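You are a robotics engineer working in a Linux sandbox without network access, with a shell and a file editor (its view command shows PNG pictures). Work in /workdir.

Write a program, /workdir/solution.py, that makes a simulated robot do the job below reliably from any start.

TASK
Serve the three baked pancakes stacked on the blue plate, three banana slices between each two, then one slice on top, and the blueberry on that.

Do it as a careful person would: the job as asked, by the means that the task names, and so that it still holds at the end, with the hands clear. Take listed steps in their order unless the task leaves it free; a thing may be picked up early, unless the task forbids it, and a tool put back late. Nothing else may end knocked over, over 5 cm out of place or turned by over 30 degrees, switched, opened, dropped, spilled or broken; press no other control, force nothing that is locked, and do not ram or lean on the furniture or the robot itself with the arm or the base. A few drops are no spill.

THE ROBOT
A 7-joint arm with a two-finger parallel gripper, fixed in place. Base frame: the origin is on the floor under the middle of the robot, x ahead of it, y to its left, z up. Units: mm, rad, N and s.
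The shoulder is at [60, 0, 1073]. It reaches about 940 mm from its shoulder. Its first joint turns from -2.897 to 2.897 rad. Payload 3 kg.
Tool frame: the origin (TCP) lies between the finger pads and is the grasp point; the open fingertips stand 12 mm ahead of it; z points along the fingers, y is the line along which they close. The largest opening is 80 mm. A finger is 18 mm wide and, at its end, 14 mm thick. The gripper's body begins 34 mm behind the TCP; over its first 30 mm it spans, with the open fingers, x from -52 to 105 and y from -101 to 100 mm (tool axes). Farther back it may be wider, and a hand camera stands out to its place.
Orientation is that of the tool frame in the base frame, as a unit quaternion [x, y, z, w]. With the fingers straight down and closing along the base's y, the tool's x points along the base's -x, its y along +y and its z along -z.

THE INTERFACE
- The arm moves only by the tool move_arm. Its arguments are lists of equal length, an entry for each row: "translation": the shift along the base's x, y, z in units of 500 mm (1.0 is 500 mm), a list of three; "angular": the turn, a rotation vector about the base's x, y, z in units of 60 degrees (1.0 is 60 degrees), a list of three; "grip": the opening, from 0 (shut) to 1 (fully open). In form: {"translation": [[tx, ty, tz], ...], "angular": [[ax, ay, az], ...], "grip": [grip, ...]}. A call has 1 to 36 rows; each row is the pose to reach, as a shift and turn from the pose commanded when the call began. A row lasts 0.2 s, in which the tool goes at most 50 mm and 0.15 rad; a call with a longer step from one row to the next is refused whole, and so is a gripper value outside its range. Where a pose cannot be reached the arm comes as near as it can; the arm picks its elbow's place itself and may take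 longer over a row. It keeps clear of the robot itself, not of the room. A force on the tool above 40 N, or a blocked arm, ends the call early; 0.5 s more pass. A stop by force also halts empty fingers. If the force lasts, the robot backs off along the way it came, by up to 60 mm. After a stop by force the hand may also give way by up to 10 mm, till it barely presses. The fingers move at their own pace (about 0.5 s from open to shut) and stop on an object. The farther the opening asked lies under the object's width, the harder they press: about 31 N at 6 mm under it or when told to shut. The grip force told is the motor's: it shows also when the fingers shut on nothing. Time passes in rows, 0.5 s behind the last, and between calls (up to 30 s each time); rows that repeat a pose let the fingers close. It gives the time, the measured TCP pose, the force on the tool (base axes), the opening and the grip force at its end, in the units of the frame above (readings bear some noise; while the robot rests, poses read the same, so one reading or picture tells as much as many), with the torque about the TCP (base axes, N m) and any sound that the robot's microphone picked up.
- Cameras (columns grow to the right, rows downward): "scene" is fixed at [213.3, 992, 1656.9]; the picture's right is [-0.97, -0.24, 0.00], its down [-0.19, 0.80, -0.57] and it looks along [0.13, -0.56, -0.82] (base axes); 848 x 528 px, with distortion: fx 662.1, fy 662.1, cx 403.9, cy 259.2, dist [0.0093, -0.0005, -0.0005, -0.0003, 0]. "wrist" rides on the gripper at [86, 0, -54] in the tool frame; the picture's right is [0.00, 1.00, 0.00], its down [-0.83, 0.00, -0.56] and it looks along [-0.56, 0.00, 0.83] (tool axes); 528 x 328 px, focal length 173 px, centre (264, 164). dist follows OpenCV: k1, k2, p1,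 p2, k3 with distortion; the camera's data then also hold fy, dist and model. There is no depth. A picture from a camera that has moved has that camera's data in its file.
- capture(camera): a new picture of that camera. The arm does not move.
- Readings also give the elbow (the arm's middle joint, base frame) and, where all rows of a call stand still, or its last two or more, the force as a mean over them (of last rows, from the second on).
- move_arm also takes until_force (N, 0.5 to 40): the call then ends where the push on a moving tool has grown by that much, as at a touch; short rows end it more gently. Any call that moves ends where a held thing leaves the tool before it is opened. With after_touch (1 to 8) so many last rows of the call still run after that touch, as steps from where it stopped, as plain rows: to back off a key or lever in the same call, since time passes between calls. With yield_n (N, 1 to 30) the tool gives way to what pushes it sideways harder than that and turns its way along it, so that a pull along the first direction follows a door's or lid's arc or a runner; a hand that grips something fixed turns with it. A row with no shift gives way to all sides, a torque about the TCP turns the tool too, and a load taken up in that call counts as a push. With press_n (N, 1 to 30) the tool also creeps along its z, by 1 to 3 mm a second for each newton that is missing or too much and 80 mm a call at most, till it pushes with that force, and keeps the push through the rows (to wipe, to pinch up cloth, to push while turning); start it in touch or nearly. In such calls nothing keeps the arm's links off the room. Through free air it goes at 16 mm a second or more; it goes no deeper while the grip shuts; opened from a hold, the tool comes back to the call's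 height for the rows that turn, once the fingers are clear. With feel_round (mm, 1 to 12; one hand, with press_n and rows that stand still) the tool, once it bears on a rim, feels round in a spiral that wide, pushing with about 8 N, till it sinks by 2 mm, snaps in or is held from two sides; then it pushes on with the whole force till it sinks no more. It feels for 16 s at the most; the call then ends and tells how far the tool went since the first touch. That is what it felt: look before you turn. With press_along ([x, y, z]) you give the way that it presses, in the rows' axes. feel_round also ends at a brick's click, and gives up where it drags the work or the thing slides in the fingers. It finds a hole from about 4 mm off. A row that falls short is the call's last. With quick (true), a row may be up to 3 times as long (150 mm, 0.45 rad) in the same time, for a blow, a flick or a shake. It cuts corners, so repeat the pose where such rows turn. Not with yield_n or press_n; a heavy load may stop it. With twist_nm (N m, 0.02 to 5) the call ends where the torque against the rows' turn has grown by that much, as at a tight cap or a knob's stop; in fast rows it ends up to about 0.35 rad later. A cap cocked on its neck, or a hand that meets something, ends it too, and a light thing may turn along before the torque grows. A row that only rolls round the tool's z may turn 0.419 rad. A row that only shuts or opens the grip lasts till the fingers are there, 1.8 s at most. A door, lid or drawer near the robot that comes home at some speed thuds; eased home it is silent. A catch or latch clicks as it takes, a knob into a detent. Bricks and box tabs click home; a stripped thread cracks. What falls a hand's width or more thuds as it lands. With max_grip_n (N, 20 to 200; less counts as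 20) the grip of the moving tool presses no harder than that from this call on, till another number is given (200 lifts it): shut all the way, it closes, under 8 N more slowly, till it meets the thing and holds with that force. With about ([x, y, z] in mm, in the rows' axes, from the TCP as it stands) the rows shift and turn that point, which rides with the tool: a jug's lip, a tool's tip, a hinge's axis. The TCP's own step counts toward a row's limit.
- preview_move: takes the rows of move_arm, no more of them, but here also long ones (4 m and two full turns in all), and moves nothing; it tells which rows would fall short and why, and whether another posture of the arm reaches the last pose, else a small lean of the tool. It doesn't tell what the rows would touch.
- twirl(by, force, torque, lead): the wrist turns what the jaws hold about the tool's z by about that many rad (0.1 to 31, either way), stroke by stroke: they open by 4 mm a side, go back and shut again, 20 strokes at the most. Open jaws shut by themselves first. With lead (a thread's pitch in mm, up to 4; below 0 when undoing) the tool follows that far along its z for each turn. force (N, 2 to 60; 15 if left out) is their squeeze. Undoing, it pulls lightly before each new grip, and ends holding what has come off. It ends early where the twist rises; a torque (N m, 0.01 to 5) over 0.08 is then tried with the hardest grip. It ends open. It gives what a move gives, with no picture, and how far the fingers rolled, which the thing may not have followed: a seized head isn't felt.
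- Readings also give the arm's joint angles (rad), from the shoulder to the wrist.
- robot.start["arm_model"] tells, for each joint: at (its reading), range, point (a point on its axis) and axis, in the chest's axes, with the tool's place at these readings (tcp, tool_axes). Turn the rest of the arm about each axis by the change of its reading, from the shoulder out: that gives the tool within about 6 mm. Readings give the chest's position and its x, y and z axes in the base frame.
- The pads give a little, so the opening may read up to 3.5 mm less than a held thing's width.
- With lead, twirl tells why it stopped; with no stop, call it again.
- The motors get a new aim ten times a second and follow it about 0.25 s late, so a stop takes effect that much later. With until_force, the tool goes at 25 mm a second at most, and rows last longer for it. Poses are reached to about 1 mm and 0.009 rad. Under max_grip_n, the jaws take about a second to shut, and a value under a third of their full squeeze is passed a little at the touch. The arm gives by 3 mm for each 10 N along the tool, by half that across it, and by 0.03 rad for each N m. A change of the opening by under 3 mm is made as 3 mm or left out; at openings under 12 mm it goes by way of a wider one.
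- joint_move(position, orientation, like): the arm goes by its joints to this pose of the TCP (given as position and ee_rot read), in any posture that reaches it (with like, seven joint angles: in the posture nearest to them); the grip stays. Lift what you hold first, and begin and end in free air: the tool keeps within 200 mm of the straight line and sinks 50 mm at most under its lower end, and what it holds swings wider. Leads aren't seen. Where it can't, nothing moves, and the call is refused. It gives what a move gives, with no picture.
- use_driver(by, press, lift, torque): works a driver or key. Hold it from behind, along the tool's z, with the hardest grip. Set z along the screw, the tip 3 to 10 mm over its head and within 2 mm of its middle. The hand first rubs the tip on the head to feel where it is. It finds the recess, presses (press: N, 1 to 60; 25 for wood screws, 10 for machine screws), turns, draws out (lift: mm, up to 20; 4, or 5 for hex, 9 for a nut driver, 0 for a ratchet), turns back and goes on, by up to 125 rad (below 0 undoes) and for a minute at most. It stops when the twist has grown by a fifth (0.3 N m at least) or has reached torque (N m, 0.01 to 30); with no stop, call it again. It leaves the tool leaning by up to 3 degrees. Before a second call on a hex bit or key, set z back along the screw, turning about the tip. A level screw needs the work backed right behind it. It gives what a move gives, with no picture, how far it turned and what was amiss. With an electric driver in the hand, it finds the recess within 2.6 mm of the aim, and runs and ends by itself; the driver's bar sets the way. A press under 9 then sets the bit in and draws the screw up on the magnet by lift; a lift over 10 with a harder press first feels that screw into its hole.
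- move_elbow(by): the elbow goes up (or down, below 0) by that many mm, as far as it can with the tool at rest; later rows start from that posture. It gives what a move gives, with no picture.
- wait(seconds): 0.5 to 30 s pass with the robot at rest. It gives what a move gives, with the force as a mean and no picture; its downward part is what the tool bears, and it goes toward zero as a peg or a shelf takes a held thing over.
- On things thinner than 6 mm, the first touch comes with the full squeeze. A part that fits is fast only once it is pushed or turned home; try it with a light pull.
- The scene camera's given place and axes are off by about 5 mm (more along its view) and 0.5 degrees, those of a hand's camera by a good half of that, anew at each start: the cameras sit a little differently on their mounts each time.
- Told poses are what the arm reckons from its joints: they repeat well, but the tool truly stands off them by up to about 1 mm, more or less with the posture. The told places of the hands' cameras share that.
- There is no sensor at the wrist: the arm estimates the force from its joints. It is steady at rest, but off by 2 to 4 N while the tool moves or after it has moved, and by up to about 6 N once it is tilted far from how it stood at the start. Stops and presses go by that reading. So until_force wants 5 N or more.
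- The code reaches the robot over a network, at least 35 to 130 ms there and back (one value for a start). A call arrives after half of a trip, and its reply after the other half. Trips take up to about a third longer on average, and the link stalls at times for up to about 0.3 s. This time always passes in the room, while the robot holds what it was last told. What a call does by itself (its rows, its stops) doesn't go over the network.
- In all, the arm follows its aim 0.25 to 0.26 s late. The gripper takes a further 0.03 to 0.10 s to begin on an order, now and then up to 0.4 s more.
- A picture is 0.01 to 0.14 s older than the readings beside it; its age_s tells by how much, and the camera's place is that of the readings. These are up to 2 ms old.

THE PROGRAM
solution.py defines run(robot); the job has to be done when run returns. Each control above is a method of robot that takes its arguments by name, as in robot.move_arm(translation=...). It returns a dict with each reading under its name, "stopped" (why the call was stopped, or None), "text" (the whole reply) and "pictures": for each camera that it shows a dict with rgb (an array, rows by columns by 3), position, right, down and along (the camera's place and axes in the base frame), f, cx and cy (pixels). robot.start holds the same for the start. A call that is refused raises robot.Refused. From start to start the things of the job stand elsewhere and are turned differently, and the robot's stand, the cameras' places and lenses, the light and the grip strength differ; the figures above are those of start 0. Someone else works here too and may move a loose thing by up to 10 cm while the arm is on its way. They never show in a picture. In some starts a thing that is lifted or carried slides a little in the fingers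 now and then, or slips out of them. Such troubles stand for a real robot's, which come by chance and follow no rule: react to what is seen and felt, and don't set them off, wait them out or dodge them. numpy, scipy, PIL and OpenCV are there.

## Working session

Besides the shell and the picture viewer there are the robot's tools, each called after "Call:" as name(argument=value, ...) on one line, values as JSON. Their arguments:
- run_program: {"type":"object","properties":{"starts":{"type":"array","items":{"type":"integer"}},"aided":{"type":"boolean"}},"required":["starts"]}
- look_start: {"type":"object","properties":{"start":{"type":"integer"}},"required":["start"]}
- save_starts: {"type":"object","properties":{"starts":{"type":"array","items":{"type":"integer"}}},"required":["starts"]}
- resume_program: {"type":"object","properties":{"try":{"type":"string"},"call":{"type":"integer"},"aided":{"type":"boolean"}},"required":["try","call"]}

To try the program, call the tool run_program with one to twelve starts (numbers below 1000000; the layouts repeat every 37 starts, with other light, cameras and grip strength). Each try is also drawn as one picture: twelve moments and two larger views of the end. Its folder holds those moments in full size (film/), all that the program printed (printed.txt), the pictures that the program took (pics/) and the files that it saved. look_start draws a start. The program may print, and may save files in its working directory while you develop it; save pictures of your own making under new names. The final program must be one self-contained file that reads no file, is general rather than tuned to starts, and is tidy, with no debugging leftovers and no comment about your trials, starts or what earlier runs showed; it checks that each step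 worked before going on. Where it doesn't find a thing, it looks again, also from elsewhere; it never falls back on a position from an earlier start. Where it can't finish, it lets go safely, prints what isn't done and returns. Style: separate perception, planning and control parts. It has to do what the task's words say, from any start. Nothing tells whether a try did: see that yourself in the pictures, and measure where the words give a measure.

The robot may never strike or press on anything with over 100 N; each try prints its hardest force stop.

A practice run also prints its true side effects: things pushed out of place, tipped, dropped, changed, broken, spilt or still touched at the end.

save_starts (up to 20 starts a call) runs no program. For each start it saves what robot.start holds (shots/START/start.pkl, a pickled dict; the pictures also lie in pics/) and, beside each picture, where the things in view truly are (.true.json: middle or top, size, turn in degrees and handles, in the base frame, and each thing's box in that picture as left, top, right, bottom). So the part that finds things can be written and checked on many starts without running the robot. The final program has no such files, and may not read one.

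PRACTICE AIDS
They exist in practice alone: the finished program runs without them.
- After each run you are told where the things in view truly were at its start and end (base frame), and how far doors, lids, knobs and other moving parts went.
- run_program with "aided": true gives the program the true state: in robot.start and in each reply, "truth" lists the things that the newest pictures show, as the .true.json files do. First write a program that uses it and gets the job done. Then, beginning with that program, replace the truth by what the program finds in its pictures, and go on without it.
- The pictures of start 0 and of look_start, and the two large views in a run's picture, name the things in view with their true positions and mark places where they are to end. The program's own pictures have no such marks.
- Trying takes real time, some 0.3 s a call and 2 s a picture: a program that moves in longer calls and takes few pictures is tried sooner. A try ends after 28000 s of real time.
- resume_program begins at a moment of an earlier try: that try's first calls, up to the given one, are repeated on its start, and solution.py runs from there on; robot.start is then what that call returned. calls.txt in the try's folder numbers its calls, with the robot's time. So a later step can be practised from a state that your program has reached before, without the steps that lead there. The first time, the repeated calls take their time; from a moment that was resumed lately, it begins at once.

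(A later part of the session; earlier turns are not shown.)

```bash
cd /workdir && cat src/c_plan.py
```

```text
# ======================================================================================
# Planning
# ======================================================================================

SHOULDER = np.array([60.0, 0.0, 1073.0])
UPPER_ARM, FOREARM, FOREARM_KINK = 326.6, 392.8, 12.1 * DEG
WRIST_BACK, WRIST_ASIDE = 207.0, 88.0
TOOL_DOWN = np.diag([1.0, -1.0, -1.0])
CAMERA_AT = np.array([86.0, 0.0, -54.0])

WEDGE = 12.5            # the least opening round a pancake: it hangs in the jaws by its weight, unsqueezed
LEAST_GAP, SAFE_GAP = 2.5, 4.5      # between the lower finger and the rack's frame
DEPTHS = np.arange(33.5, 43.6, 1.0)     # how far from a pancake's middle the pad's back edge may bear on it
LAY_DEPTH = 44.0        # from this depth, a pancake slides off the finger as it is let down
INSIDE_EDGE = 11.0      # a pancake is drawn out till its middle is this far inside the rack's edge
UNDER, DRAW_LIFT = 4.0, 7.0     # the finger goes in this far under a pancake, and rises this far to draw it out
LEAST_PITCH = 21 * DEG  # at this, the hand clears the table with a finger under a pancake
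SLIDE_IN = 40.0         # the level way along which the lower finger goes under a pancake
SLICE_RING = 32.0       # the slices of a layer lie on a circle of this radius
SLICE_TURNS = (0.0, 116 * DEG, -116 * DEG)

HAND = np.vstack([
    lattice(np.linspace(-31, 31, 6), np.linspace(-101, 101, 29), [-34]),         # body, toward the fingers
    lattice(np.linspace(-31, 31, 6), [-101, 101], np.linspace(-44, -104, 6)),    # body, both ends
    lattice([66, 86, 105], [-20, 0, 20], [-36, -60, -85]),                       # camera
    lattice([-52], [-20, 0, 20], [-36, -60, -85]),                               # plug
    *[52 * ring(12) + [0, 0, z] for z in (-115, -160, -205)]])                   # wrist
FINGER = np.vstack([
    lattice(np.linspace(-PAD_HALF, PAD_HALF, 4), [0, FINGER_THICK], [PAD_TIP, 4, PAD_BACK]),    # pad
    lattice(np.linspace(-PAD_HALF, PAD_HALF, 4), [27], [-16, -30])])                            # link


def best_first(options):
    """The choices from pairs of cost and choice, the cheapest first."""
    return [choice for _, choice in sorted(options, key=lambda option: option[0])]


def finger(opening, sign):
    """Points on the finger at the tool's +y or -y."""
    return (FINGER + [0, opening / 2, 0]) * [1, sign, 1]


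def fingers(opening):
    return np.vstack([finger(opening, 1), finger(opening, -1)])


@dataclass
class World:
    """Where things stand, as last seen."""
    plate: np.ndarray = None
    rack: Rect = None
    board: Rect = None
    pancakes: list = field(default_factory=list)    # the middles of those not yet served
    slices: list = field(default_factory=list)      # the tops of those not on the stack
    berry: np.ndarray = None
    stack: np.ndarray = None                        # the middle of the top pancake's upper face
    layer: list = field(default_factory=list)       # the tops of the slices on that face

    def heights(self, points, margin):
        """The height of what stands under each point, or within the margin of it."""
        xy = points[:, :2]
        radius = np.hypot(*(xy - self.plate[:2]).T) if self.plate is not None else np.inf
        z = np.where(radius < PLATE_R + margin, np.interp(radius + margin, *PLATE_PROFILE), TABLE_Z)
        for rect, top in ((self.board, BOARD_Z), (self.rack, RACK_Z)):
            if rect is not None:
                z = np.where(outside(rect, xy) < margin, np.maximum(z, top), z)
        discs = [(middle + UP * RIM_R, PANCAKE_R) for middle in self.pancakes]
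        discs += [(top, SLICE_R) for top in self.slices + self.layer]
        if self.stack is not None:
            discs.append((self.stack, PANCAKE_R))
        if self.berry is not None:
            discs.append((self.berry + UP * BERRY_H / 2, BERRY_R))
        (left, near), (right, far) = xy.min(axis=0) - margin, xy.max(axis=0) + margin
        for top, size in discs:
            if left - size < top[0] < right + size and near - size < top[1] < far + size:
                z = np.where(np.hypot(*(xy - top[:2]).T) < size + margin, np.maximum(z, top[2]), z)
        return z

    def room(self, points, margin=5.0):
        """The least height of these points over what stands under them."""
        return float(np.min(points[:, 2] - self.heights(points, margin)))

    def without(self, place):
        """The same, less the pancake or piece of fruit at this place."""
        def others(things):
            return [thing for thing in things if np.linalg.norm(thing - place) > 9]

        berry = self.berry if self.berry is not None and others([self.berry]) else None
        return replace(self, pancakes=others(self.pancakes), slices=others(self.slices), layer=others(self.layer), berry=berry)

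    def ground(self, place):
        """The height at which a piece of fruit rests on the table, board or plate at this place."""
        if self.plate is not None and apart(place, self.plate) < PLATE_R:
            return np.mean(np.interp(apart(place, self.plate) + np.array([-12, 12]), *PLATE_PROFILE))
        return BOARD_Z if self.board is not None and outside(self.board, place) < 0 else TABLE_Z


# ---- the arm's reach

def posture(pose):
    """The span from shoulder to wrist with the arm stretched, and the wrist's twist, bend and roll with the elbow up."""
    along = pose.R[:, 2]
    flange = pose.p - WRIST_BACK * along - SHOULDER
    forearm, spans = unit(flange), []
    for folded in (0, 0, 1, 1, 1):
        wrist = flange - WRIST_ASIDE * unit(forearm - along * (forearm @ along) + 1e-9)
        span = np.linalg.norm(wrist)
        corner = np.arccos(np.clip((span ** 2 + FOREARM ** 2 - UPPER_ARM ** 2) / (2 * span * FOREARM), -1, 1))
        slope = np.arcsin(wrist[2] / span) - folded * corner - FOREARM_KINK
        forearm, spans = heading(azimuth_of(wrist)) * np.cos(slope) + UP * np.sin(slope), spans + [span]
    hinge = unit(cross(forearm, along))
    twist = np.arccos(np.clip(hinge @ heading(azimuth_of(wrist) + np.pi / 2), -1, 1))
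    roll = np.arctan2(cross(hinge, pose.R[:, 0]) @ along, hinge @ pose.R[:, 0])
    return spans[2], twist, np.arccos(forearm @ along), wrap(roll + 135 * DEG)


def ease(pose):
    """How far the arm stays from its limits at this pose: about in rad, negative beyond them."""
    span, twist, bend, roll = posture(pose)
    return min((UPPER_ARM + FOREARM - 3 - span) / 70, (span - 230) / 100, 2.25 - twist, bend - 0.25, 2.7 - abs(roll))


def bearing(place):
    return azimuth_of(np.asarray(place)[:2] - SHOULDER[:2])


def upright(spin, lean=0.0):
    """Fingers down and the camera toward this azimuth; with lean, the fingers point that way too."""
    return dip(spin, -lean) @ rotation(UP * spin) @ TOOL_DOWN


def slanted(azimuth, pitch, side):
    """The jaws one over the other and tipped down toward the azimuth; the camera is left (side 1) or right (-1)."""
    along, closing = heading(azimuth), UP * side
    return dip(azimuth, pitch) @ np.column_stack([cross(closing, along), closing, along])


# ---- ways through the air

def to_polar(pose):
    """Reach, bearing, height, spin, two tilts and opening; the spin is counted as the last joint can wind it."""
    axis = cross(-UP, pose.R[:, 2])
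    tilt = axis / max(np.linalg.norm(axis), 1e-9) * np.arccos(np.clip(-pose.R[2, 2], -1, 1))
    turn = bearing(pose.p)
    spin = turn + 220 * DEG + wrap(azimuth_of(rotation(-tilt) @ pose.R[:, 0]) - turn - 220 * DEG)
    return np.r_[apart(pose.p, SHOULDER), turn, pose.p[2], spin, (rotation(-UP * spin) @ tilt)[:2], pose.opening]


def from_polar(state):
    reach, turn, z, spin, tilt_x, tilt_y, opening = state
    return Pose(at_height(SHOULDER + reach * heading(turn), z),
                rotation(UP * spin) @ rotation([tilt_x, tilt_y, 0.0]) @ TOOL_DOWN, opening)


def route(start, goal, world, load=None, margin=22.0):
    """Legs that lead up, across over everything on the table, and down. The load is given in the tool frame.

    An empty hand hangs straight down for a long spin, and the arm draws in where it would be stretched.
    """
    first, last = to_polar(start), to_polar(goal)
    t = np.linspace(0, 1, 21)[:, None]
    states = first + (last - first) * t
    if load is None:
        power = 1 + 2 * max(0.0, abs(last[3] - first[3]) - 0.5)
        states[:, 4:6] = first[4:6] * (1 - t) ** power + last[4:6] * t ** power
    spans = np.maximum(680, np.maximum(posture(start)[0] - 150 * t, posture(goal)[0] - 150 * (1 - t)))[:, 0]
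    for _ in range(2):
        cruise = 0.0
        for pose in map(from_polar, states):
            parts = [HAND, fingers(pose.opening)] + ([] if load is None else [load])
            cruise = max(cruise, pose.p[2] + margin - world.room(placed(np.vstack(parts), pose), margin))
        states[:, 2] = np.maximum(states[:, 2], cruise)
        for state, span in zip(states[1:-1], spans[1:-1]):
            state[0] -= max(0.0, posture(from_polar(state))[0] - span)
    way = [from_polar(state) for state in states]
    return [way[:1], way[1:], [goal]]


def view_poses(target, distance, near_spin, behind):
    """Poses from which the wrist camera looks down on the target, the handiest first.

    The camera stands so far behind the target that this shows clear of the fingers, and nearer the robot if it must.
    """
    options = []
    for spin, lean, nearer in product(bearing(target) + np.arange(110, 351, 30) * DEG, (30 * DEG, 18 * DEG), (0, 45, 90)):
        R = upright(spin, lean)
        camera = target + UP * distance - heading(spin) * behind - heading(bearing(target)) * nearer
        pose = Pose(camera - R @ CAMERA_AT, R, OPEN)
        if ease(pose) > 0.05:
            options.append((abs(spin - near_spin) - 4 * min(ease(pose), 0.35) - lean + nearer / 30, pose))
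    return best_first(options)


# ---- pancakes

Grip = namedtuple("Grip", "azimuth pitch side ahead aside cost")    # ahead, aside: the middle, from the pad's back edge
Scoop = namedtuple("Scoop", "front under lifting")
Laying = namedtuple("Laying", "above touch lowering leaving")


def pad_pose(edge, R, side, opening):
    """The pose that has the middle of the lower pad's back edge at this place."""
    return Pose(edge + R[:, 1] * side * opening / 2 - R[:, 2] * PAD_BACK, R, opening)


def tipped(middle, offset, azimuth, tilt):
    """Where a point of a pancake's underside goes as the pancake is tipped toward the azimuth, rolling on its rim."""
    ahead = heading(azimuth)
    return middle + ahead * (FLAT_R + RIM_R * tilt) + dip(azimuth, tilt) @ (offset - ahead * FLAT_R - UP * RIM_R)


def pose_under(middle, grip):
    """The pose with the lower finger under a pancake's overhang."""
    edge = middle - rotation(UP * grip.azimuth) @ [grip.ahead, grip.aside, RIM_R + UNDER]
    return pad_pose(edge, slanted(grip.azimuth, grip.pitch, grip.side), grip.side, OPEN)


def scoop(middle, grip):
    """The pose in front of an overhanging pancake, that with a finger under it, and those that start to tip it up.

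    The finger follows the pancake's arc. As it rises the hand gains room and flattens out, since a steep pancake slides.
    Shutting the jaws at the last pose tips the pancake on until it is a little steeper than the pads.
    """
    offset, under = -rotation(UP * grip.azimuth) @ [grip.ahead, grip.aside, 0.0], pose_under(middle, grip)
    flattest = LEAST_PITCH + 0.4 * (grip.pitch - LEAST_PITCH)
    rise = tipped(middle, offset, grip.azimuth, flattest + 3 * DEG)[2] - (middle[2] - RIM_R)
    last = np.arcsin(max(2.0, rise - (OPEN - WEDGE) / 2 * np.cos(flattest)) / (FLAT_R + grip.ahead))
    lifting = [pad_pose(tipped(middle, offset, grip.azimuth, last * t),
                        slanted(grip.azimuth, grip.pitch + (flattest - grip.pitch) * t, grip.side), grip.side, OPEN)
               for t in np.linspace(0, 1, int(np.ceil(last / (2 * DEG))) + 1)]
    return Scoop(shifted(under, -heading(grip.azimuth) * SLIDE_IN), under, lifting)


def depth_of(grip):
    """How far from the pancake's middle the pad's back edge bears on it."""
    return np.hypot(grip.ahead, max(0.0, abs(grip.aside) - PAD_HALF))


def finger_gap(middle, grip, rack, to_draw):
    """How far the lower finger stays from the rack's frame; for drawing a pancake out, its tip may reach under it."""
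    _, under, lifting = scoop(middle, grip)
    if to_draw:
        points = placed(finger(OPEN, -grip.side), shifted(under, UP * DRAW_LIFT))
        return float(np.min(outside(rack, points) + np.clip(RACK_Z - 3 - points[:, 2], 0, 2.5)))
    poses = [under, *lifting] + [lifting[-1]._replace(opening=OPEN - shut) for shut in (6, 12, 24)]
    points = np.vstack([placed(finger(pose.opening, -grip.side), pose) for pose in poses])
    return float(outside(rack, points[points[:, 2] < RACK_Z + 1]).min())


def grips(middle, world, azimuths=None, to_draw=True):
    """The ways to get a finger under a pancake on the rack, the safest first."""
    sites = []
    for depth, aside in product(DEPTHS, np.arange(-36.0, 37, 3)):
        beside = max(0.0, abs(aside) - PAD_HALF)
        cost = 0.4 * depth + 0.8 * max(0.0, depth - 41.5) + beside / 3.5 + abs(aside) / 20
        sites.append((cost, np.sqrt(depth ** 2 - beside ** 2), aside))
    sites = np.array(sites)
    corners = lattice([0, PAD_LENGTH - 3], [-PAD_HALF, 0, PAD_HALF], [0]) - np.c_[sites[:, 1:], np.zeros(len(sites))][:, None]
    found = []
    for azimuth in bearing(middle) + np.r_[-110:-14:5, 15:111:5] * DEG if azimuths is None else azimuths:
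        side = 1 if wrap(azimuth - bearing(middle)) > 0 else -1
        gaps = outside(world.rack, middle + corners @ rotation(UP * azimuth).T).min(axis=1)
        order = np.argsort(sites[:, 0] - 1.5 * np.minimum(gaps, SAFE_GAP + 0.5))
        for cost, ahead, aside in sites[order[gaps[order] > LEAST_GAP - 1][:10 if azimuths is None else 50]]:
            found.append(least_pitch(middle, Grip(azimuth, 0.0, side, ahead, aside, cost), world, to_draw))
    return sorted(filter(None, found), key=lambda grip: grip.cost)


def least_pitch(middle, grip, world, to_draw):
    """The grip with the least pitch at which the hand clears everything, and its cost; None if there is none."""
    rest = replace(world.without(middle), rack=None)
    for pitch in np.arange(LEAST_PITCH, 50 * DEG, 2 * DEG):
        grip = grip._replace(pitch=pitch)
        if world.room(placed(HAND, pose_under(middle, grip)), 3.0) < 4:
            continue
        front, under, lifting = scoop(middle, grip)
        freedom = min(ease(front), ease(under), ease(lifting[-1]))
        if freedom < -0.25:
            return None
        slide = [shifted(front, (under.p - front.p) * t) for t in (0, 0.25, 0.5, 0.75, 1)]
        hand = np.vstack([placed(HAND, pose) for pose in slide + [lifting[len(lifting) // 2], lifting[-1]]])
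        lower = np.vstack([placed(finger(OPEN, -grip.side), pose) for pose in slide])
        if freedom > 0 and min(world.room(hand, 3.0), rest.room(lower)) > 4:
            gap = finger_gap(middle, grip, world.rack, to_draw)
            cost = grip.cost + pitch / (6 * DEG) - 1.5 * min(gap, SAFE_GAP) - 12 * min(freedom, 0.25)
            return grip._replace(cost=cost) if gap >= LEAST_GAP else None
    return None


def next_pancake(world):
    """Of the pancakes that can be gripped now, the one that would be hardest to get beside a full stack, and its grips."""
    full = replace(world, stack=at_height(world.plate, PLATE_FLOOR_Z + 2 * (PANCAKE_H + SLICE_H)))
    for middle in sorted(world.pancakes, key=lambda middle: -min([grip.cost for grip in grips(middle, full)], default=np.inf)):
        ways = grips(middle, world)
        if ways:
            return middle, ways
    return None, []


def draw_way(middle, grip, rack):
    """How a pancake can be drawn farther over the rack's edge by the finger under it."""
    back = -heading(grip.azimuth + np.arctan2(grip.aside - np.clip(grip.aside, -PAD_HALF, PAD_HALF), grip.ahead))
    return back * max([length for length in range(1, 19) if outside(rack, middle + back * length) < -INSIDE_EDGE], default=0)


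def expected_hold(grip):
    """How a pancake hangs in the jaws after this grip."""
    R = slanted(0.0, 0.0, grip.side)
    droop = dip(np.arctan2(grip.aside, grip.ahead), 7 * DEG)
    return Hold(R.T @ droop @ [grip.ahead, grip.aside, 0] + [0, 0, PAD_BACK], R.T @ droop @ UP, grip.side, WEDGE + 0.5)


def held_points(hold):
    """Points round a held pancake's rim, in the tool frame."""
    across = unit(cross(hold.normal, [0, 0, 1.0]))
    circle = ring(16) @ np.array([across, cross(hold.normal, across), hold.normal]) * PANCAKE_R
    return np.vstack([hold.middle + circle + hold.normal * side for side in (-RIM_R, RIM_R)])


def on_pad(hold, least_depth=0.0):
    """Where a held pancake's middle is, ahead and to the left of the pad's back edge, once that bears no deeper than this."""
    aside = hold.side * hold.middle[0]
    beside = max(0.0, abs(aside) - PAD_HALF)
    return np.array([max(hold.middle[2] - PAD_BACK, np.sqrt(max(0.0, least_depth ** 2 - beside ** 2))), aside, 0.0])


def tipping_skew(hold):
    """On open jaws a pancake tips away from the pad's nearest corner: this far left of where the fingers point."""
    ahead, aside, _ = on_pad(hold, LAY_DEPTH)
    return np.arctan2(aside - np.clip(aside, -PAD_HALF, PAD_HALF), ahead)


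def slide_on(hold, world):
    """How far a pancake slides ahead, off the finger, while it is let down; farther on the smooth plate than on slices."""
    return (9.0 if world.layer else 15.5) - 0.7 * (on_pad(hold, LAY_DEPTH)[0] - LAY_DEPTH)


def next_seat(world):
    """Where the middle of the next pancake's underside is to lie."""
    return at_height(world.plate, PLATE_FLOOR_Z) if world.stack is None else world.stack + UP * SLICE_H


def laying(hold, azimuth, world):
    """Poses that set a held pancake's far rim down and then lower its near side on the opening jaws.

    While the pancake is still steep, the finger draws back to near its rim; later it would drag the pancake along.
    """
    side, ahead, seat = hold.side, heading(azimuth), next_seat(world)
    floor = PLATE_FLOOR_Z if world.stack is None else world.stack[2]
    middle = seat + UP * RIM_R - heading(azimuth + 1.3 * tipping_skew(hold) - side * 6 * DEG) * slide_on(hold, world)
    held, offset = (-rotation(UP * azimuth) @ on_pad(hold, depth) for depth in (0.0, LAY_DEPTH))

    def clear(*poses):
        return world.room(np.vstack([placed(HAND, pose) for pose in poses])) > 4

    for pitch in np.arange(33, 60) * DEG:
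        R = slanted(azimuth, pitch, side)
        normal = R @ hold.normal
        lowest = hold.middle + FLAT_R * R.T @ unit(normal * normal[2] - UP)
        place = tipped(middle, UP * RIM_R, azimuth_of(normal), np.arccos(normal[2])) - R @ hold.middle
        touch = Pose(at_height(place, middle[2] - (R @ lowest)[2] - 1.5), R, hold.opening)
        if clear(touch):
            break
    else:
        return None

    def finger_clear(pose):
        ground = replace(world, layer=[])
        return shifted(pose, UP * max(0.0, 2.5 - ground.room(placed(finger(pose.opening, -side), pose), 2.0)))

    first_tilt, last_tilt = pitch, np.arcsin((floor + 22 - seat[2]) / (FLAT_R - offset @ ahead))
    lowering = [pad_pose(tipped(middle, held + (offset - held) * t, azimuth, pitch), R, side, hold.opening + 5)
                for t in np.linspace(0, 1, 4)]
    for t in np.linspace(0, 1, 11)[1:]:
        edge = tipped(middle, offset, azimuth, first_tilt + (last_tilt - first_tilt) * t)
        opening = min(OPEN, hold.opening + 5 + 85 * t)
        for pitch in np.arange(pitch - 2 * DEG, 80 * DEG, DEG / 2):
            pose = finger_clear(pad_pose(edge, slanted(azimuth, pitch, side), side, opening))
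            if pitch > (20 + 36 * t) * DEG and clear(pose, shifted(pose, -ahead * 12 + UP * 4)):
                break
        else:
            return None
        lowering.append(pose)
    back = -heading(azimuth + tipping_skew(hold))
    leaving = [finger_clear(shifted(pose, back * way + UP * way / 3)) for way in (5, 10, 15, 20)]
    if not clear(*leaving):
        return None
    return Laying(shifted(touch, UP * 16), touch, lowering, leaving + [shifted(leaving[-1], UP * 50 + back * 12)])


def lay_azimuths(hold, world):
    """The directions from which a pancake can be laid, the safest first; on slices, the finger needs a gap between two."""
    turn = bearing(world.plate)
    if world.layer:
        angles = np.sort([azimuth_of(top - world.stack) for top in world.layer])
        widths = np.diff(np.r_[angles, angles[0] + 2 * np.pi])
        trials = [(abs(off) / (8 * DEG) - 4 * width, angle + width / 2 + np.pi - tipping_skew(hold) / 2 + off)
                  for angle, width in zip(angles, widths) for off in np.arange(-10, 11, 5) * DEG]
    else:
        trials = [(0.0, turn + hold.side * off) for off in np.arange(20, 111, 10) * DEG]
    options = []
    for cost, azimuth in trials:
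        plan = laying(hold, azimuth, world) if 0 < hold.side * wrap(azimuth - turn) < 140 * DEG else None
        if plan is not None:
            freedom = min(ease(pose) for pose in (shifted(plan.above, UP * 60), plan.above, plan.lowering[-1], plan.leaving[-1]))
            steepness = -plan.touch.R[2, 2] - plan.lowering[-1].R[2, 2]
            if freedom > 0:
                options.append((cost + 4 * steepness - min(freedom, 0.6), azimuth))
    return best_first(options)


def pushing(middle, way, world):
    """Poses at which the shut fingers push a pancake by its rim along this way; None if the hand has no room."""
    ahead, rest = unit(way), replace(world.without(middle), stack=None, layer=[])
    ground = World(plate=world.plate)
    options = []
    for quarter, lean in product(range(4), np.arange(-40, 41, 10) * DEG):
        R = upright(azimuth_of(way) + quarter * np.pi / 2, lean)
        points = fingers(0.0) @ R.T
        tips = points[points[:, 2] < points[:, 2].min() + RIM_R]
        front = tips[tips @ ahead > (tips @ ahead).max() - 1].mean(axis=0)
        touch = at_height(middle - ahead * PANCAKE_R - front, middle[2] - RIM_R + 2.5 - tips[:, 2].min())
        places = [touch + ahead * length for length in np.linspace(-8, np.linalg.norm(way), 8)]
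        lifts = [max(0.0, 2 - ground.room(points + place, 0.0)) for place in places]
        poses = [Pose(place + UP * lift, R, 0.0) for place, lift in zip(places, lifts)]
        freedom = min(ease(pose) for pose in (shifted(poses[0], UP * 40), poses[0], poses[-1]))
        if freedom > 0.02 and world.room(placed(fingers(0.0), poses[0]), 2.0) > 1 and all(
                world.room(placed(HAND, pose)) > 4 and rest.room(placed(fingers(0.0), pose), 1.0) > 1 for pose in poses):
            options.append((abs(lean) + np.mean(lifts) + (quarter == 2) - 2 * min(freedom, 0.3), poses))
    return best_first(options)[0] if options else None


def way_to_edge(world):
    """A pancake on the rack, and the shortest way to push it to where it can be gripped; None if there is none."""
    options = []
    for middle, turn in product(world.pancakes, np.arange(0, 360, 22.5) * DEG):
        path = middle + np.outer(np.arange(6, 200, 3), heading(world.rack.yaw + turn))
        path = path[:1 + max(np.flatnonzero(outside(world.rack, path) < -2 * INSIDE_EDGE), default=-1)]
        others = world.without(middle).pancakes
        if len(path) and all(apart(place, other) > 2 * PANCAKE_R for place, other in product(path, others)):
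            options.append((len(path), (middle, path[-1], others)))
    for middle, goal, others in best_first(options):
        if pushing(middle, goal - middle, world) and grips(goal, replace(world, pancakes=others + [goal])):
            return middle, goal - middle
    return None


# ---- fruit

Stance = namedtuple("Stance", "lean short higher")      # in a tight place the pads stop short of the middle, or higher


def slice_seats(world):
    """Where the three slices go on the top pancake, counted from its middle, so that the next one can be laid on them."""
    side = next((grip.side for grip in next_pancake(world)[1]), -1)
    hold = expected_hold(Grip(0.0, 0.0, side, 36.0, 0.0, 0.0))
    azimuths = lay_azimuths(hold, replace(world, layer=[])) or [bearing(world.plate) + hold.side * 70 * DEG]
    return [heading(azimuths[0] + turn) * SLICE_RING for turn in SLICE_TURNS]


def fruit_pose(foot, stance, spin, opening):
    """The pose with the pads on either side of a piece of fruit whose underside has its middle at the foot."""
    R = upright(spin, stance.lean)
    pad_middle = (PAD_TIP + PAD_BACK) / 2
    height = 2.0 + stance.higher + PAD_HALF * np.sin(stance.lean) + (PAD_TIP - pad_middle) * np.cos(stance.lean)
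    return Pose(foot + UP * height - heading(spin) * stance.short - R[:, 2] * pad_middle, R, opening)


def fruit_grip(foot, seat, opening, world, liked):
    """How the hand stands to a piece of fruit, and its spins for taking it and setting it down; None if it has no room.

    Where there is a choice, the camera stands at the liked turn from straight outward.
    """
    def best_spin(place, stance):
        options = [(np.inf, None)]
        for turn in np.arange(-235, 6, 15) * DEG:
            pose = fruit_pose(place, stance, bearing(place) + turn, opening)
            if world.room(placed(fingers(opening), pose), 2.0) > -1 and world.room(placed(HAND, pose)) > 4 and ease(pose) > 0.02:
                options.append((0.02 * abs(turn - liked) + 0.1 * stance.lean - min(ease(pose), 0.3), bearing(place) + turn))
        return min(options, key=lambda option: option[0])

    for short, higher in product((0.0, 6.0), (0.0, 4.0)):
        options = []
        for stance in (Stance(lean, short, higher) for lean in np.arange(0, 45, 4) * DEG):
            (take_cost, take), (put_cost, put) = best_spin(foot, stance), best_spin(seat, stance)
            if take is not None and put is not None:
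                options.append((take_cost + put_cost, (stance, take, put)))
        if options:
            return best_first(options)[0]
    return None
```

```bash
cd /workdir && cat src/d_arm.py && sed -n 1,260p src/e_job.py
```

```text
# ======================================================================================
# Control
# ======================================================================================

class Trouble(Exception):
    """A step did not go as planned."""


class Slipped(Trouble):
    """The robot reports that a held thing left the fingers."""


def between(first, second, t):
    return Pose(first.p + (second.p - first.p) * t, rotation(turn_between(first.R, second.R) * t) @ first.R,
                first.opening + (second.opening - first.opening) * t)


def rows_along(poses, step, turn):
    """Rows that lead smoothly from the first of these poses through the others, starting and ending slowly."""
    lengths = [max(np.linalg.norm(b.p - a.p) / step, np.linalg.norm(turn_between(a.R, b.R)) / turn, 1e-6)
               for a, b in zip(poses, poses[1:])]
    marks = np.r_[0, np.cumsum(lengths)]
    if marks[-1] < 1e-3 and poses[0].opening == poses[-1].opening:
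        return []
    t = np.linspace(0, 1, int(np.ceil(1.3 * marks[-1])) + 1)[1:]
    rows = []
    for mark in marks[-1] * (0.4 * t + 0.6 * t * t * (3 - 2 * t)):
        k = min(np.searchsorted(marks, mark) - 1, len(lengths) - 1)
        rows.append(between(poses[k], poses[k + 1], (mark - marks[k]) / lengths[k]))
    return rows


def turns_to(rows, start):
    """The rotation vectors from the start to each row, running on past half a turn."""
    turns = [np.zeros(3)]
    for row in rows:
        short = turn_between(start.R, row.R)
        long = short * (1 - 2 * np.pi / max(np.linalg.norm(short), 1e-9))
        turns.append(min((short, long), key=lambda turn: np.linalg.norm(turn - turns[-1])))
    return turns[1:]


class Arm:
    """Moves the tool through poses given in the base frame, and checks that it got there."""
    MOST_ROWS = 36

    def __init__(self, robot):
        self.robot = robot
        self.reading = robot.start
        self.pose = self.measured()

    def measured(self):
        return Pose(np.array(self.reading["position"], float), Rotation.from_quat(self.reading["ee_rot"]).as_matrix(),
                    self.reading["gripper_width"])

    def arguments(self, rows):
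        return dict(translation=[((row.p - self.pose.p) / 500).tolist() for row in rows],
                    angular=[(turn / (60 * DEG)).tolist() for turn in turns_to(rows, self.pose)],
                    grip=[float(np.clip(row.opening / OPEN, 0, 1)) for row in rows])

    def reaches(self, poses):
        """Whether the arm can go through these poses, one after the other."""
        picks = np.unique(np.linspace(0, len(poses) - 1, self.MOST_ROWS).round().astype(int))
        try:
            return "would fall short" not in self.robot.preview_move(**self.arguments([poses[k] for k in picks]))
        except self.robot.Refused:
            return False

    def run(self, rows, releasing=False):
        """One row each 0.2 s. While the jaws are meant to release a thing, its leaving them is no trouble."""
        while rows:
            part = rows[:self.MOST_ROWS]
            self.reading = self.robot.move_arm(**self.arguments(part))
            stop = self.reading["stopped"]
            if not stop and not any(key.startswith("out of reach") for key in self.reading):
                self.pose, rows = part[-1], rows[len(part):]
                continue
            now = self.measured()
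            done = int(np.argmin([np.linalg.norm(row.p - now.p) + abs(row.opening - now.opening) for row in part]))
            self.pose = now._replace(opening=part[done].opening)
            if not stop or "left the tool" not in stop:
                raise Trouble(stop or "a pose was out of reach")
            if not releasing:
                raise Slipped(stop)
            rows = rows[min(done + 1, len(part)):] or rows[-1:]

    def move(self, *poses, step=45.0, releasing=False):
        self.run(rows_along([self.pose, *poses], step, 0.14), releasing)

    def travel(self, legs, step=45.0, turn=0.14, releasing=False):
        """Goes along the legs, slowing down between them, and comes to rest."""
        rows, start = [], self.pose
        for leg in legs:
            rows += rows_along([start, *leg], step, turn)
            start = leg[-1]
        self.run(rows + [start] * 2, releasing)

    def raise_elbow(self):
        """The elbow sinks in long turns, which brings the wrist near to straight."""
        try:
            self.reading = self.robot.move_elbow(by=400)
        except self.robot.Refused:
            pass

    def open_to(self, opening):
        self.run([self.pose._replace(opening=opening)], releasing=True)

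    def close_to(self, least):
        """Shuts the jaws to within a millimetre over this opening; they go by whole millimetres from where they are."""
        now = self.reading["gripper_width"]
        self.open_to(now - np.floor(now - least) + 0.3)
        self.pose = self.pose._replace(opening=max(self.pose.opening, self.reading["gripper_width"]))


class Cameras:
    """Takes pictures and makes views of them."""

    def __init__(self, arm):
        self.arm = arm
        pictures, tool = arm.reading["pictures"], arm.measured()
        self.greys = {camera: grey_of(picture) for camera, picture in pictures.items()}
        self.offset = tool.R.T @ (pictures["wrist"]["position"] - tool.p)
        self.axes = tool.R.T @ axes_of(pictures["wrist"])
        self.mount_error = np.zeros(6)

    def picture(self, camera):
        return self.arm.robot.capture(camera=camera)["pictures"][camera]

    def scene(self):
        return View(self.picture("scene"), self.greys["scene"])

    def wrist(self):
        picture = self.picture("wrist")
        R = axes_of(picture) @ self.axes.T
        tool = Pose(picture["position"] - R @ self.offset, R, self.arm.reading["gripper_width"])
        return View(picture, self.greys["wrist"], tool).mounted(self.mount_error)


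# ======================================================================================
# The job
# ======================================================================================

PANCAKES = 3
MOST_ROUNDS = 30        # the job takes eleven steps; the rest is for troubles
MOST_SETBACKS = 8       # troubles in a row
WORK_AREA, WORK_REACH = np.array([400.0, 450.0, TABLE_Z]), 620.0
LOOKOUTS = [at_height(SHOULDER + 620 * heading(turn * DEG), TABLE_Z) for turn in (50, 15, 85)]
FRUIT_OPENINGS = {"slice": (42.0, 29.6), "berry": (30.0, 15.0)}     # round the piece, and holding it


class Observer:
    """Looks at the table and keeps the world up to date."""

    def __init__(self, arm):
        self.arm, self.cameras, self.world = arm, Cameras(arm), World()
        self.served = 0

    def look_down(self, target, distance, behind=0.0, spin=None):
        spin = to_polar(self.arm.pose)[3] if spin is None else bearing(target) + spin
        for pose in view_poses(target, distance, spin, behind)[:16]:
            legs = route(self.arm.pose, pose, self.world)
            if self.arm.reaches(sum(legs, [])):
                self.arm.travel(legs)
                self.arm.raise_elbow()
                return self.cameras.wrist()
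        raise Trouble("the camera can't be brought over the place")

    def wide_views(self):
        """Views of the whole table: from the fixed camera, then also from the hand at several places."""
        yield self.cameras.scene()
        for lookout in LOOKOUTS:
            yield self.look_down(lookout, 340, 60)
            yield self.cameras.scene()

    def roughly(self, name, spot):
        """What spot(view) gives in the first view of the whole table that shows the thing."""
        for view in self.wide_views():
            found = spot(view)
            if found:
                return found
        raise Trouble(f"no {name} found")

    def rough_plate(self):
        return self.roughly("plate", lambda view: candidates(view, PLATE, WORK_AREA + UP * PLATE.height, WORK_REACH))[0]

    def expect(self, kind, middle, tolerance, view=None):
        """The middle of a thing as the wrist camera sees it now; it has to be about where it is thought to be."""
        view = view or self.cameras.wrist()
        sighting = sight(view, kind, middle, max(tolerance + 1, 5), 2.0 if kind is PLATE else 0.01)
        if not convincing(sighting, 0.06 if kind is PLATE else 0.3, 0.4) or apart(sighting.middle, middle) > tolerance:
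            raise Trouble(f"the {kind.name} is not where it was expected")
        return at_height(sighting.middle, middle[2])

    def off_stack(self, place):
        return self.world.stack is None or apart(place, self.world.stack) > PANCAKE_R

    def survey(self):
        """Finds the plate and the fruit, and from them how the wrist camera sits on its mount."""
        world = self.world
        self.cameras.mount_error = np.zeros(6)
        world.plate = self.rough_plate()
        world.board = self.roughly("board", lambda view: find_board(view, WORK_AREA, WORK_REACH))
        plate_view, plate = self.look_at_plate(height_doubt=6.0)
        around = at_height(world.board.xy, BOARD_Z + SLICE_H)
        views = [self.look_down(around, 170, 50, spin * DEG) for spin in (130, 240, 340)]
        error = mount_error(views, [find(view, SLICE, around, 170) for view in views], plate_view, plate)
        if error is None:
            raise Trouble("the views of the slices don't agree")
        self.cameras.mount_error = error
        self.note_fruit(self.look_down(around, 200, 50), around)

    def note_fruit(self, view, around, reach=190):
        """Takes the loose fruit within reach of a place to be what this view shows there."""
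        world = self.world
        if world.board is None or outside(world.board, around) < 0:
            world.board = find_board(view, around) or world.board

        def pieces(kind, known):
            seen = [middle for middle in find_loose(view, kind, around, reach, world.ground) if self.off_stack(middle)]
            unseen = [middle for middle in known if apart(middle, around) > reach - 20 or not self.off_stack(middle)
                      or share_of(view, "open", middle + ring(8) * kind.radius) < 0.99]
            return seen + [middle for middle in unseen if all(apart(middle, other) > SLICE_R for other in seen)]

        world.slices = pieces(SLICE, world.slices)
        known = [] if world.berry is None else [world.berry]
        world.berry = min(pieces(BERRY, known), key=lambda middle: apart(middle, (known + [around])[0]), default=None)

    def search_fruit(self, kind):
        """Looks for a loose piece of fruit: on the board, round the stack, and wherever else one seems to lie."""
        world = self.world

        def places():
            yield at_height(world.board.xy, BOARD_Z)
            yield from (world.plate + PLATE_R * heading(bearing(world.plate) + turn * DEG) for turn in (180, 60, -60))
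            for view in self.wide_views():
                yield from candidates(view, kind, at_height(WORK_AREA, TABLE_Z + kind.height), WORK_REACH, 0.4)[:4]

        for place in places():
            if self.off_stack(place) and apart(place, SHOULDER) < 900:
                self.look_for_fruit(place)
            if world.slices if kind is SLICE else world.berry is not None:
                return
        raise Trouble(f"no {kind.name} found")

    def look_for_fruit(self, around):
        self.note_fruit(self.look_down(at_height(around, BOARD_Z), 220, 50), around)

    def look_at_rack(self):
        """Finds the rack and the pancakes that are still on it."""
        world = self.world

        def unserved(places):
            return [place for place in places if apart(place, world.plate) > PLATE_R]

        def anywhere(view):
            return unserved(candidates(view, PANCAKE, at_height(WORK_AREA, RACK_Z + RIM_R), WORK_REACH))

        for spin in (None, 330 * DEG, 150 * DEG, 240 * DEG):
            world.pancakes = world.pancakes or self.roughly("pancake", anywhere)
            around = np.mean(world.pancakes + ([at_height(world.rack.xy, RACK_Z)] if world.rack else []), axis=0)
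            around = at_height(around, RACK_Z + RIM_R)
            view = self.look_down(around, 220, 30, spin)
            world.pancakes = unserved(find(view, PANCAKE, around, 260))
            rack = find_rack(view, around)
            world.rack = rack or world.rack
            if rack and len(world.pancakes) >= PANCAKES - self.served:
                if all(outside(rack, middle) < 0 and apart(middle, around) < 150 for middle in world.pancakes):
                    return
        if not world.rack or not world.pancakes:
            raise Trouble("the rack with the pancakes was not found")

    def move_plate(self, middle):
        """Takes note that the plate stands here, with all that is on it."""
        world = self.world
        shift = at_height(middle - world.plate, 0.0)
        world.plate, world.layer = world.plate + shift, [top + shift for top in world.layer]
        world.stack = None if world.stack is None else world.stack + shift

    def look_at_plate(self, height_doubt=2.0):
        """A view from straight over the plate, and the plate's middle as it shows there."""
        world = self.world
        for _ in range(4):
            top = next_seat(world)
            view = self.look_down(top, 165)
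            plates = find(view, PLATE, world.plate, 130, 0.5, height_doubt)
            self.move_plate(plates[0] if plates else self.rough_plate())
            if plates and apart(next_seat(world), top) < 20:
                return view, plates[0]
        raise Trouble("the plate was not found")

    def note_top(self, view):
        """Sees where the top pancake lies, and the fruit on and beside it."""
        world = self.world
        middles = find(view, PANCAKE, world.stack - UP * RIM_R, 80, 0.45, 3.0)
        if not middles:
            raise Trouble("the top pancake doesn't lie flat on the stack")
        world.stack = at_height(middles[0], world.stack[2])
        world.layer = find(view, SLICE, world.stack + UP * SLICE_H, PANCAKE_R)
        self.note_fruit(view, world.plate, PLATE_R + 20)

    def note_crown(self, view):
        """Whether the berry sits in the middle of the top slice; if it lies elsewhere on the stack, takes note of that."""
        world = self.world
        high, low = (find(view, BERRY, world.stack + UP * (rise + BERRY.height), PANCAKE_R) for rise in (SLICE_H, 0.0))
        if high and not world.layer:
            sighting = sight(view, SLICE, at_height(high[0], world.stack[2] + SLICE_H))
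            world.layer = [sighting.middle] if convincing(sighting) else []
        offset = min([apart(berry, top) for berry, top in product(high, world.layer)], default=np.inf)
        if offset < SLICE_R or low:
            world.berry = high[0] if offset < SLICE_R else low[0]
        elif world.berry is not None and not self.off_stack(world.berry):
            world.berry = None
        return offset < SLICE_R / 2


class Server(Observer):
    """Builds the stack step by step; after a trouble it puts back what it holds, looks again and goes on."""

    def __init__(self, robot):
        super().__init__(Arm(robot))
        self.seats = None           # for the slices on the top pancake, counted from its middle
        self.back_out = None        # how to get the hand empty and into free air from where it is
        self.lost_at = None         # where a piece of fruit was missed or lost
        self.aim = None             # where the top pancake is meant to lie, counted from the plate's middle
        self.crowned = False        # whether the berry is in its place
        self.setbacks = 0           # since the last step that worked; each one leads to another way of trying

    def go(self, goal, load=None, **pace):
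        self.arm.travel(route(self.arm.pose, goal, self.world, load), **pace)

    def carry(self, goal, load, check, **pace):
        """Goes to the goal with a load; the check looks at the load on arrival, and whenever it seems to have slipped."""
        for _ in range(8):
            try:
                self.go(goal, load, **pace)
                return check(self.cameras.wrist())
            except Slipped:
                check(self.cameras.wrist())
        raise Trouble("the load keeps slipping")

    # ---- pancakes

    def reachable_grip(self, middle, ways):
        """The best grip that the arm can get to; after setbacks, one from another direction."""
        best = list({grip.azimuth: grip for grip in ways[::-1]}.values())
        best.sort(key=lambda grip: grip.cost)
        skipped = self.setbacks % min(len(best), 4)
        for grip in (best[skipped:] + best[:skipped])[:8]:
            front, under, lifting = scoop(middle, grip)
            if self.arm.reaches(sum(route(self.arm.pose, shifted(front, UP * 60), self.world), []) + [front, under, lifting[-1]]):
                return grip
        return best[skipped]

    def follow_pancake(self, middle, way=np.zeros(3)):
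        """Where a pancake on the rack lies now; it may have gone along this way."""
        seen = self.expect(PANCAKE, middle + way / 2, np.linalg.norm(way) / 2 + 5)
        self.world.pancakes = self.world.without(middle).pancakes + [seen]
        return seen

    def reach_under(self, middle, grip):
        """Slides a finger under a pancake's overhang and draws it out for a deep hold; gives where it is then, and the grip."""
        arm, world = self.arm, self.world
        self.go(shifted(scoop(middle, grip).front, UP * 60))
        arm.raise_elbow()
        from_above, middle = middle, self.follow_pancake(middle)
        world.rack = world.rack._replace(xy=world.rack.xy + (middle - from_above)[:2])
        front, under, _ = scoop(middle, grip)
        arm.move(front, step=25)
        self.expect(PANCAKE, middle, 4)
        self.back_out = lambda: arm.move(shifted(arm.pose, front.p - under.p), step=10)
        arm.move(under, step=8)
        for _ in range(4):
            middle = self.follow_pancake(middle)
            way = draw_way(middle, grip, world.rack)
            if np.linalg.norm(way) > 2.5:
                start = arm.pose
                arm.travel([[shifted(start, by)] for by in (UP * DRAW_LIFT, UP * DRAW_LIFT + way, way)], step=4)
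                middle = self.follow_pancake(middle, way)
            deeper = grips(middle, world, [grip.azimuth], to_draw=False)
            if not deeper:
                break
            grip = deeper[0]
            arm.move(scoop(middle, grip).under, step=6)
            if depth_of(grip) < (38 if np.linalg.norm(draw_way(middle, grip, world.rack)) > 2.5 else 41):
                return middle, grip
        raise Trouble("the finger doesn't get far enough under the pancake")

    def take_pancake(self, middle, grip):
        """Tips a pancake up on the finger under it, shuts the jaws round it and lifts it; gives the hold."""
        arm = self.arm
        front, under, lifting = scoop(middle, grip)
        rising = lifting + [lifting[-1]._replace(opening=opening) for opening in np.linspace(OPEN, 18, 15)]

        def let_down():
            arm.run(rising[::-1], releasing=True)
            arm.move(front, step=10)
```

```bash
cd /workdir && sed -n 260,520p src/e_job.py; cat dev/fault.py; cat dev/mk.sh
```

```text
            arm.move(front, step=10)

        def put_back():
            self.go(shifted(wedged, UP * 35), held_points(hold), step=30, turn=0.1, releasing=True)
            arm.move(wedged, step=8, releasing=True)
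            let_down()

        arm.run(rising, releasing=True)
        self.back_out = let_down
        hold = see_hold(self.cameras.wrist(), expected_hold(grip))
        if hold is None or hold.middle[2] > 38.5:
            raise Trouble("the pancake doesn't lie deep enough between the jaws")
        arm.close_to(WEDGE)
        wedged, hold = arm.pose, hold._replace(opening=arm.pose.opening)
        self.back_out, self.world = put_back, self.world.without(middle)
        arm.move(shifted(wedged, UP * 35), step=10, releasing=True)
        return self.check_hold(self.cameras.wrist(), hold)

    def check_hold(self, view, hold):
        hold = see_hold(view, hold)
        if hold is None:
            self.back_out = None
            raise Trouble("the pancake is not in the jaws")
        return hold

    def follow_plate(self, view):
        """Whether the plate has been moved; if so, takes note of where it is now."""
        try:
            self.expect(PLATE, self.world.plate, 5, view)
            return False
        except Trouble:
            for other in (view, self.cameras.scene()):
                for guess in candidates(other, PLATE, self.world.plate, 130, 0.35):
                    sighting = sight(view, PLATE, guess, 20, 1.0)
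                    if convincing(sighting, 0.2):
                        self.move_plate(sighting.middle)
                        return True
            raise

    def note_served(self):
        """Takes note that another pancake lies on the stack."""
        world, seat = self.world, next_seat(self.world)
        world.stack, world.layer = seat + UP * PANCAKE_H, []
        self.served, self.seats, self.aim = self.served + 1, None, seat - world.plate

    def lay_pancake(self, hold):
        arm = self.arm
        for _ in range(4):
            azimuths = lay_azimuths(hold, self.world)
            if not azimuths:
                raise Trouble("the hand has no room to lay the pancake down")
            for height, pace in ((60, 30), (0, 15)):
                plan = laying(hold, azimuths[0], self.world)
                view, hold = self.carry(shifted(plan.above, UP * height), held_points(hold),
                                        lambda view: (view, self.check_hold(view, hold)), step=pace, turn=0.1)
                if self.follow_plate(view) or laying(hold, azimuths[0], self.world) is None:
                    break
            else:
                break
        else:
            raise Trouble("the plate doesn't stay in its place")
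        plan = laying(hold, azimuths[0], self.world)
        arm.move(plan.above, step=10, releasing=True)
        arm.move(plan.touch, step=5, releasing=True)
        self.back_out = lambda: arm.move(*plan.leaving, step=10, releasing=True)
        self.note_served()
        arm.run(plan.lowering, releasing=True)
        arm.run(plan.leaving[:-1], releasing=True)
        self.back_out = None
        arm.move(plan.leaving[-1], step=25, releasing=True)

    def push_pancake(self, middle, way):
        poses = pushing(middle, way, self.world)
        if poses is None:
            raise Trouble("the hand has no room to push the pancake")
        self.go(shifted(poses[0], UP * 40))
        self.expect(*((PANCAKE, middle) if self.off_stack(middle) else (PLATE, self.world.plate)), 5)
        self.arm.move(poses[0], step=12)
        self.arm.move(*poses[1:], step=8, releasing=True)
        self.arm.move(poses[-2], shifted(poses[-2], UP * 40), step=15, releasing=True)

    def serve_pancake(self):
        """Serves the next pancake; if none can be gripped, pushes one to the rack's edge."""
        self.look_at_rack()
        middle, ways = next_pancake(self.world)
        if ways:
            self.lay_pancake(self.take_pancake(*self.reach_under(middle, self.reachable_grip(middle, ways))))
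            return
        push = way_to_edge(self.world)
        if push is None:
            raise Trouble("no pancake is within reach of a finger")
        self.push_pancake(*push)

    def way_to_centre(self):
        """How a bare top pancake has to be pushed to lie well in the plate's hollow or on the slices; None if it does."""
        way = at_height(self.world.plate + self.aim - self.world.stack, 0.0)
        if self.world.layer or np.linalg.norm(way) < (23 if self.served == 1 else 12):
            return None
        return way if self.served > 1 else way - 10 * unit(way)

    def centre_pancake(self):
        self.push_pancake(self.world.stack - UP * RIM_R, self.way_to_centre())

    # ---- fruit

    def move_fruit(self, kind, middle, seat):
        """Takes a piece of fruit and sets it down with its underside on the seat."""
        arm, rest = self.arm, self.world.without(middle)
        wide, shut = FRUIT_OPENINGS[kind.name]
        self.lost_at = middle
        grip = fruit_grip(middle - UP * kind.height, seat, wide, rest, (-25 - self.setbacks % 3 * 75) * DEG)
        if grip is None:
            raise Trouble(f"the hand has no room at the {kind.name}")
        stance, take_spin, put_spin = grip
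        self.go(shifted(fruit_pose(middle - UP * kind.height, stance, take_spin, wide), UP * 60))
        middle = self.expect(kind, middle, 6)
        take = fruit_pose(middle - UP * kind.height, stance, take_spin, wide)
        arm.move(shifted(take, UP * 22), step=25)
        self.expect(kind, middle, 3.5)
        arm.move(take, step=10)
        self.expect(kind, middle, 3.5)
        arm.close_to(shut)
        held = take.R.T @ (middle - take.p)
        load = held + ring(8) * kind.radius + [0, 0, kind.height]

        def set_down(pose):
            arm.move(shifted(pose, UP * 0.5)._replace(opening=arm.pose.opening), step=8, releasing=True)
            self.back_out = None
            arm.open_to(wide - 2)
            arm.move(shifted(arm.pose, UP * 30), step=20, releasing=True)

        def put_back():
            self.go(shifted(take, UP * 25)._replace(opening=arm.pose.opening), load, releasing=True)
            set_down(take)

        def check(view):
            if not any(shows_at(view, kind, placed(held, view.tool) - UP * sunk) for sunk in (1, 6)):
                self.back_out, self.lost_at = None, view.tool.p
                raise Trouble(f"the {kind.name} is not in the jaws")
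            return view

        self.back_out, self.world = put_back, rest
        self.carry(shifted(arm.pose, UP * 25), load, check, step=15)
        put = fruit_pose(seat, stance, put_spin, arm.pose.opening)
        self.expect(PLATE, self.world.plate, 5, self.carry(shifted(put, UP * 25), load, check, step=40))
        set_down(put)
        self.lost_at = None

    def free_seats(self):
        """The seats on the top pancake that still want a slice, and the slices on it that are on no seat."""
        world = self.world
        if self.seats is None and self.served == PANCAKES:
            self.seats = [np.zeros(3)]
        elif self.seats is None:
            self.seats = slice_seats(world)
        seats = [world.stack + offset for offset in self.seats]
        return ([seat for seat in seats if all(apart(seat, top) > 7 for top in world.layer)],
                [top for top in world.layer if all(apart(seat, top) > 7 for seat in seats)])

    def serve_slice(self):
        seats, strays = self.free_seats()
        if strays:
            top, seat = min(product(strays, seats), key=lambda pair: apart(*pair))
        else:
            if not self.world.slices:
                self.search_fruit(SLICE)
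            slices = sorted(self.world.slices, key=lambda top: apart(top, self.world.plate))
            top, seat = slices[self.setbacks // 2 % len(slices)], seats[0]
        self.move_fruit(SLICE, top, seat)

    def serve_berry(self):
        if self.world.berry is None:
            self.search_fruit(BERRY)
        self.move_fruit(BERRY, self.world.berry, self.world.layer[0])
        self.world.berry = self.world.layer[0] + UP * BERRY.height

    # ---- the whole

    def look_at_stack(self):
        """Sees how far the stack has got; a pancake that was lost on the way may have landed on it."""
        view = self.look_at_plate()[0]
        missing = self.served + len(self.world.pancakes) < PANCAKES
        if missing and find(view, PANCAKE, next_seat(self.world) + UP * RIM_R, 80, 0.45):
            self.note_served()
        if self.served:
            self.note_top(view)
        self.crowned = self.served == PANCAKES and self.note_crown(view)

    def next_step(self):
        """What is to be done next; None when all is done."""
        if self.served and self.way_to_centre() is not None:
            return self.centre_pancake
        if self.served and self.free_seats()[0]:
            return self.serve_slice
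        if self.served < PANCAKES:
            return self.serve_pancake
        return None if self.crowned else self.serve_berry

    def free_hand(self):
        """Puts back what the hand holds and lifts it clear."""
        back_out, self.back_out = self.back_out, None
        try:
            if back_out:
                back_out()
            self.arm.move(shifted(self.arm.pose, UP * 45), step=20, releasing=True)
        except (Trouble, self.arm.robot.Refused) as trouble:
            print(f"While backing out: {trouble}.")

    def work(self):
        """Whether the stack is complete at the end."""
        surveyed = False
        for _ in range(MOST_ROUNDS):
            try:
                if not surveyed:
                    self.survey()
                    surveyed = True
                if self.lost_at is not None:
                    place, self.lost_at = self.lost_at, None
                    self.look_for_fruit(place)
                self.look_at_stack()
                step = self.next_step()
                if step is None:
                    return True
                step()
                self.setbacks = 0
            except (Trouble, self.arm.robot.Refused) as trouble:
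                self.setbacks += 1
                print(f"At {self.arm.reading['time_s']:.0f} s: {trouble}. Looking again.")
                self.free_hand()
                if self.setbacks == MOST_SETBACKS:
                    break
        return False


def run(robot):
    server = Server(robot)
    if server.work():
        print("Done: three pancakes, three slices between each two, and a slice and the berry on top.")
    else:
        print(f"Not done: {server.served} of {PANCAKES} pancakes are on the plate, "
              f"with {len(server.world.layer)} slices on the top one and no berry on them.")

_PLANS={469:{('pancake',1):1.0,('slice',2):0.5,('slice',5):0.8,('berry',1):0.3},      # 22
        487:{('off',2):22,('slice',1):0.6,('slice',7):0.75,('berry',1):1.0},              # 25
        }
_F=dict(n={},plan=None,armed=None)
_init3=Server.__init__
def _init4(self,robot):
    _init3(self,robot); T=robot.start['truth']; T=T if isinstance(T,list) else T['things']
    x=[t for t in T if t['name']=='blue plate'][0]['centre'][0]; _F['plan']=_PLANS[min(_PLANS,key=lambda k:abs(k-x))]
Server.__init__=_init4
def _count(kind):
    _F['n'][kind]=_F['n'].get(kind,0)+1; _F['armed']=_F['plan'].get((kind,_F['n'][kind])); _F['kind']=kind
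_mf=Server.move_fruit
def _mf2(self,kind,m,s): _count(kind.name); _F['skip']=1; return _mf(self,kind,m,s)
Server.move_fruit=_mf2
_lp=Server.lay_pancake
def _lp2(self,h):
    _count('pancake'); _F['skip']=0; _F['off']=_F['plan'].get(('off',_F['n']['pancake']),0)
    try: return _lp(self,h)
    finally: _F['off']=0
Server.lay_pancake=_lp2
_so=slide_on
def slide_on(h,w): return _so(h,w)-_F.get('off',0)
_go=Server.go
def _go2(self,goal,load=None,**pace):
    if load is not None and _F['armed'] is not None:
        if _F['skip']: _F['skip']-=1
        else:
            f,_F['armed']=_F['armed'],None; arm=self.arm; legs=route(arm.pose,goal,self.world,load)
            pace2={**pace,'releasing':True}
            if f>=1: arm.travel(legs,**pace2)
            elif f>0: arm.travel([legs[0],legs[1][:max(1,int(20*f))]],**pace2)
            w=arm.pose.opening; arm.run([arm.pose._replace(opening=w+(14 if w<14.5 else 6))]*4+[arm.pose._replace(opening=w)],releasing=True)
            print('  [dropped %s at %.2f, %.0f s]'%(_F['kind'],f,arm.reading['time_s']))
    return _go(self,goal,load,**pace)
Server.go=_go2
_push=Server.push_pancake
def _push2(self,m,way):
    _push(self,m,way); self.cameras.wrist(); print('  [pushed',m,way,'->',_near('baked pancake',m+way),']')
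Server.push_pancake=_push2
#!/bin/sh
cd /workdir; cat src/a_base.py src/b_see.py src/c_plan.py src/d_arm.py src/e_job.py "$@" > solution.py; python -m pyflakes solution.py 2>/dev/null || python -c "import ast;ast.parse(open('/workdir/solution.py').read())"
```

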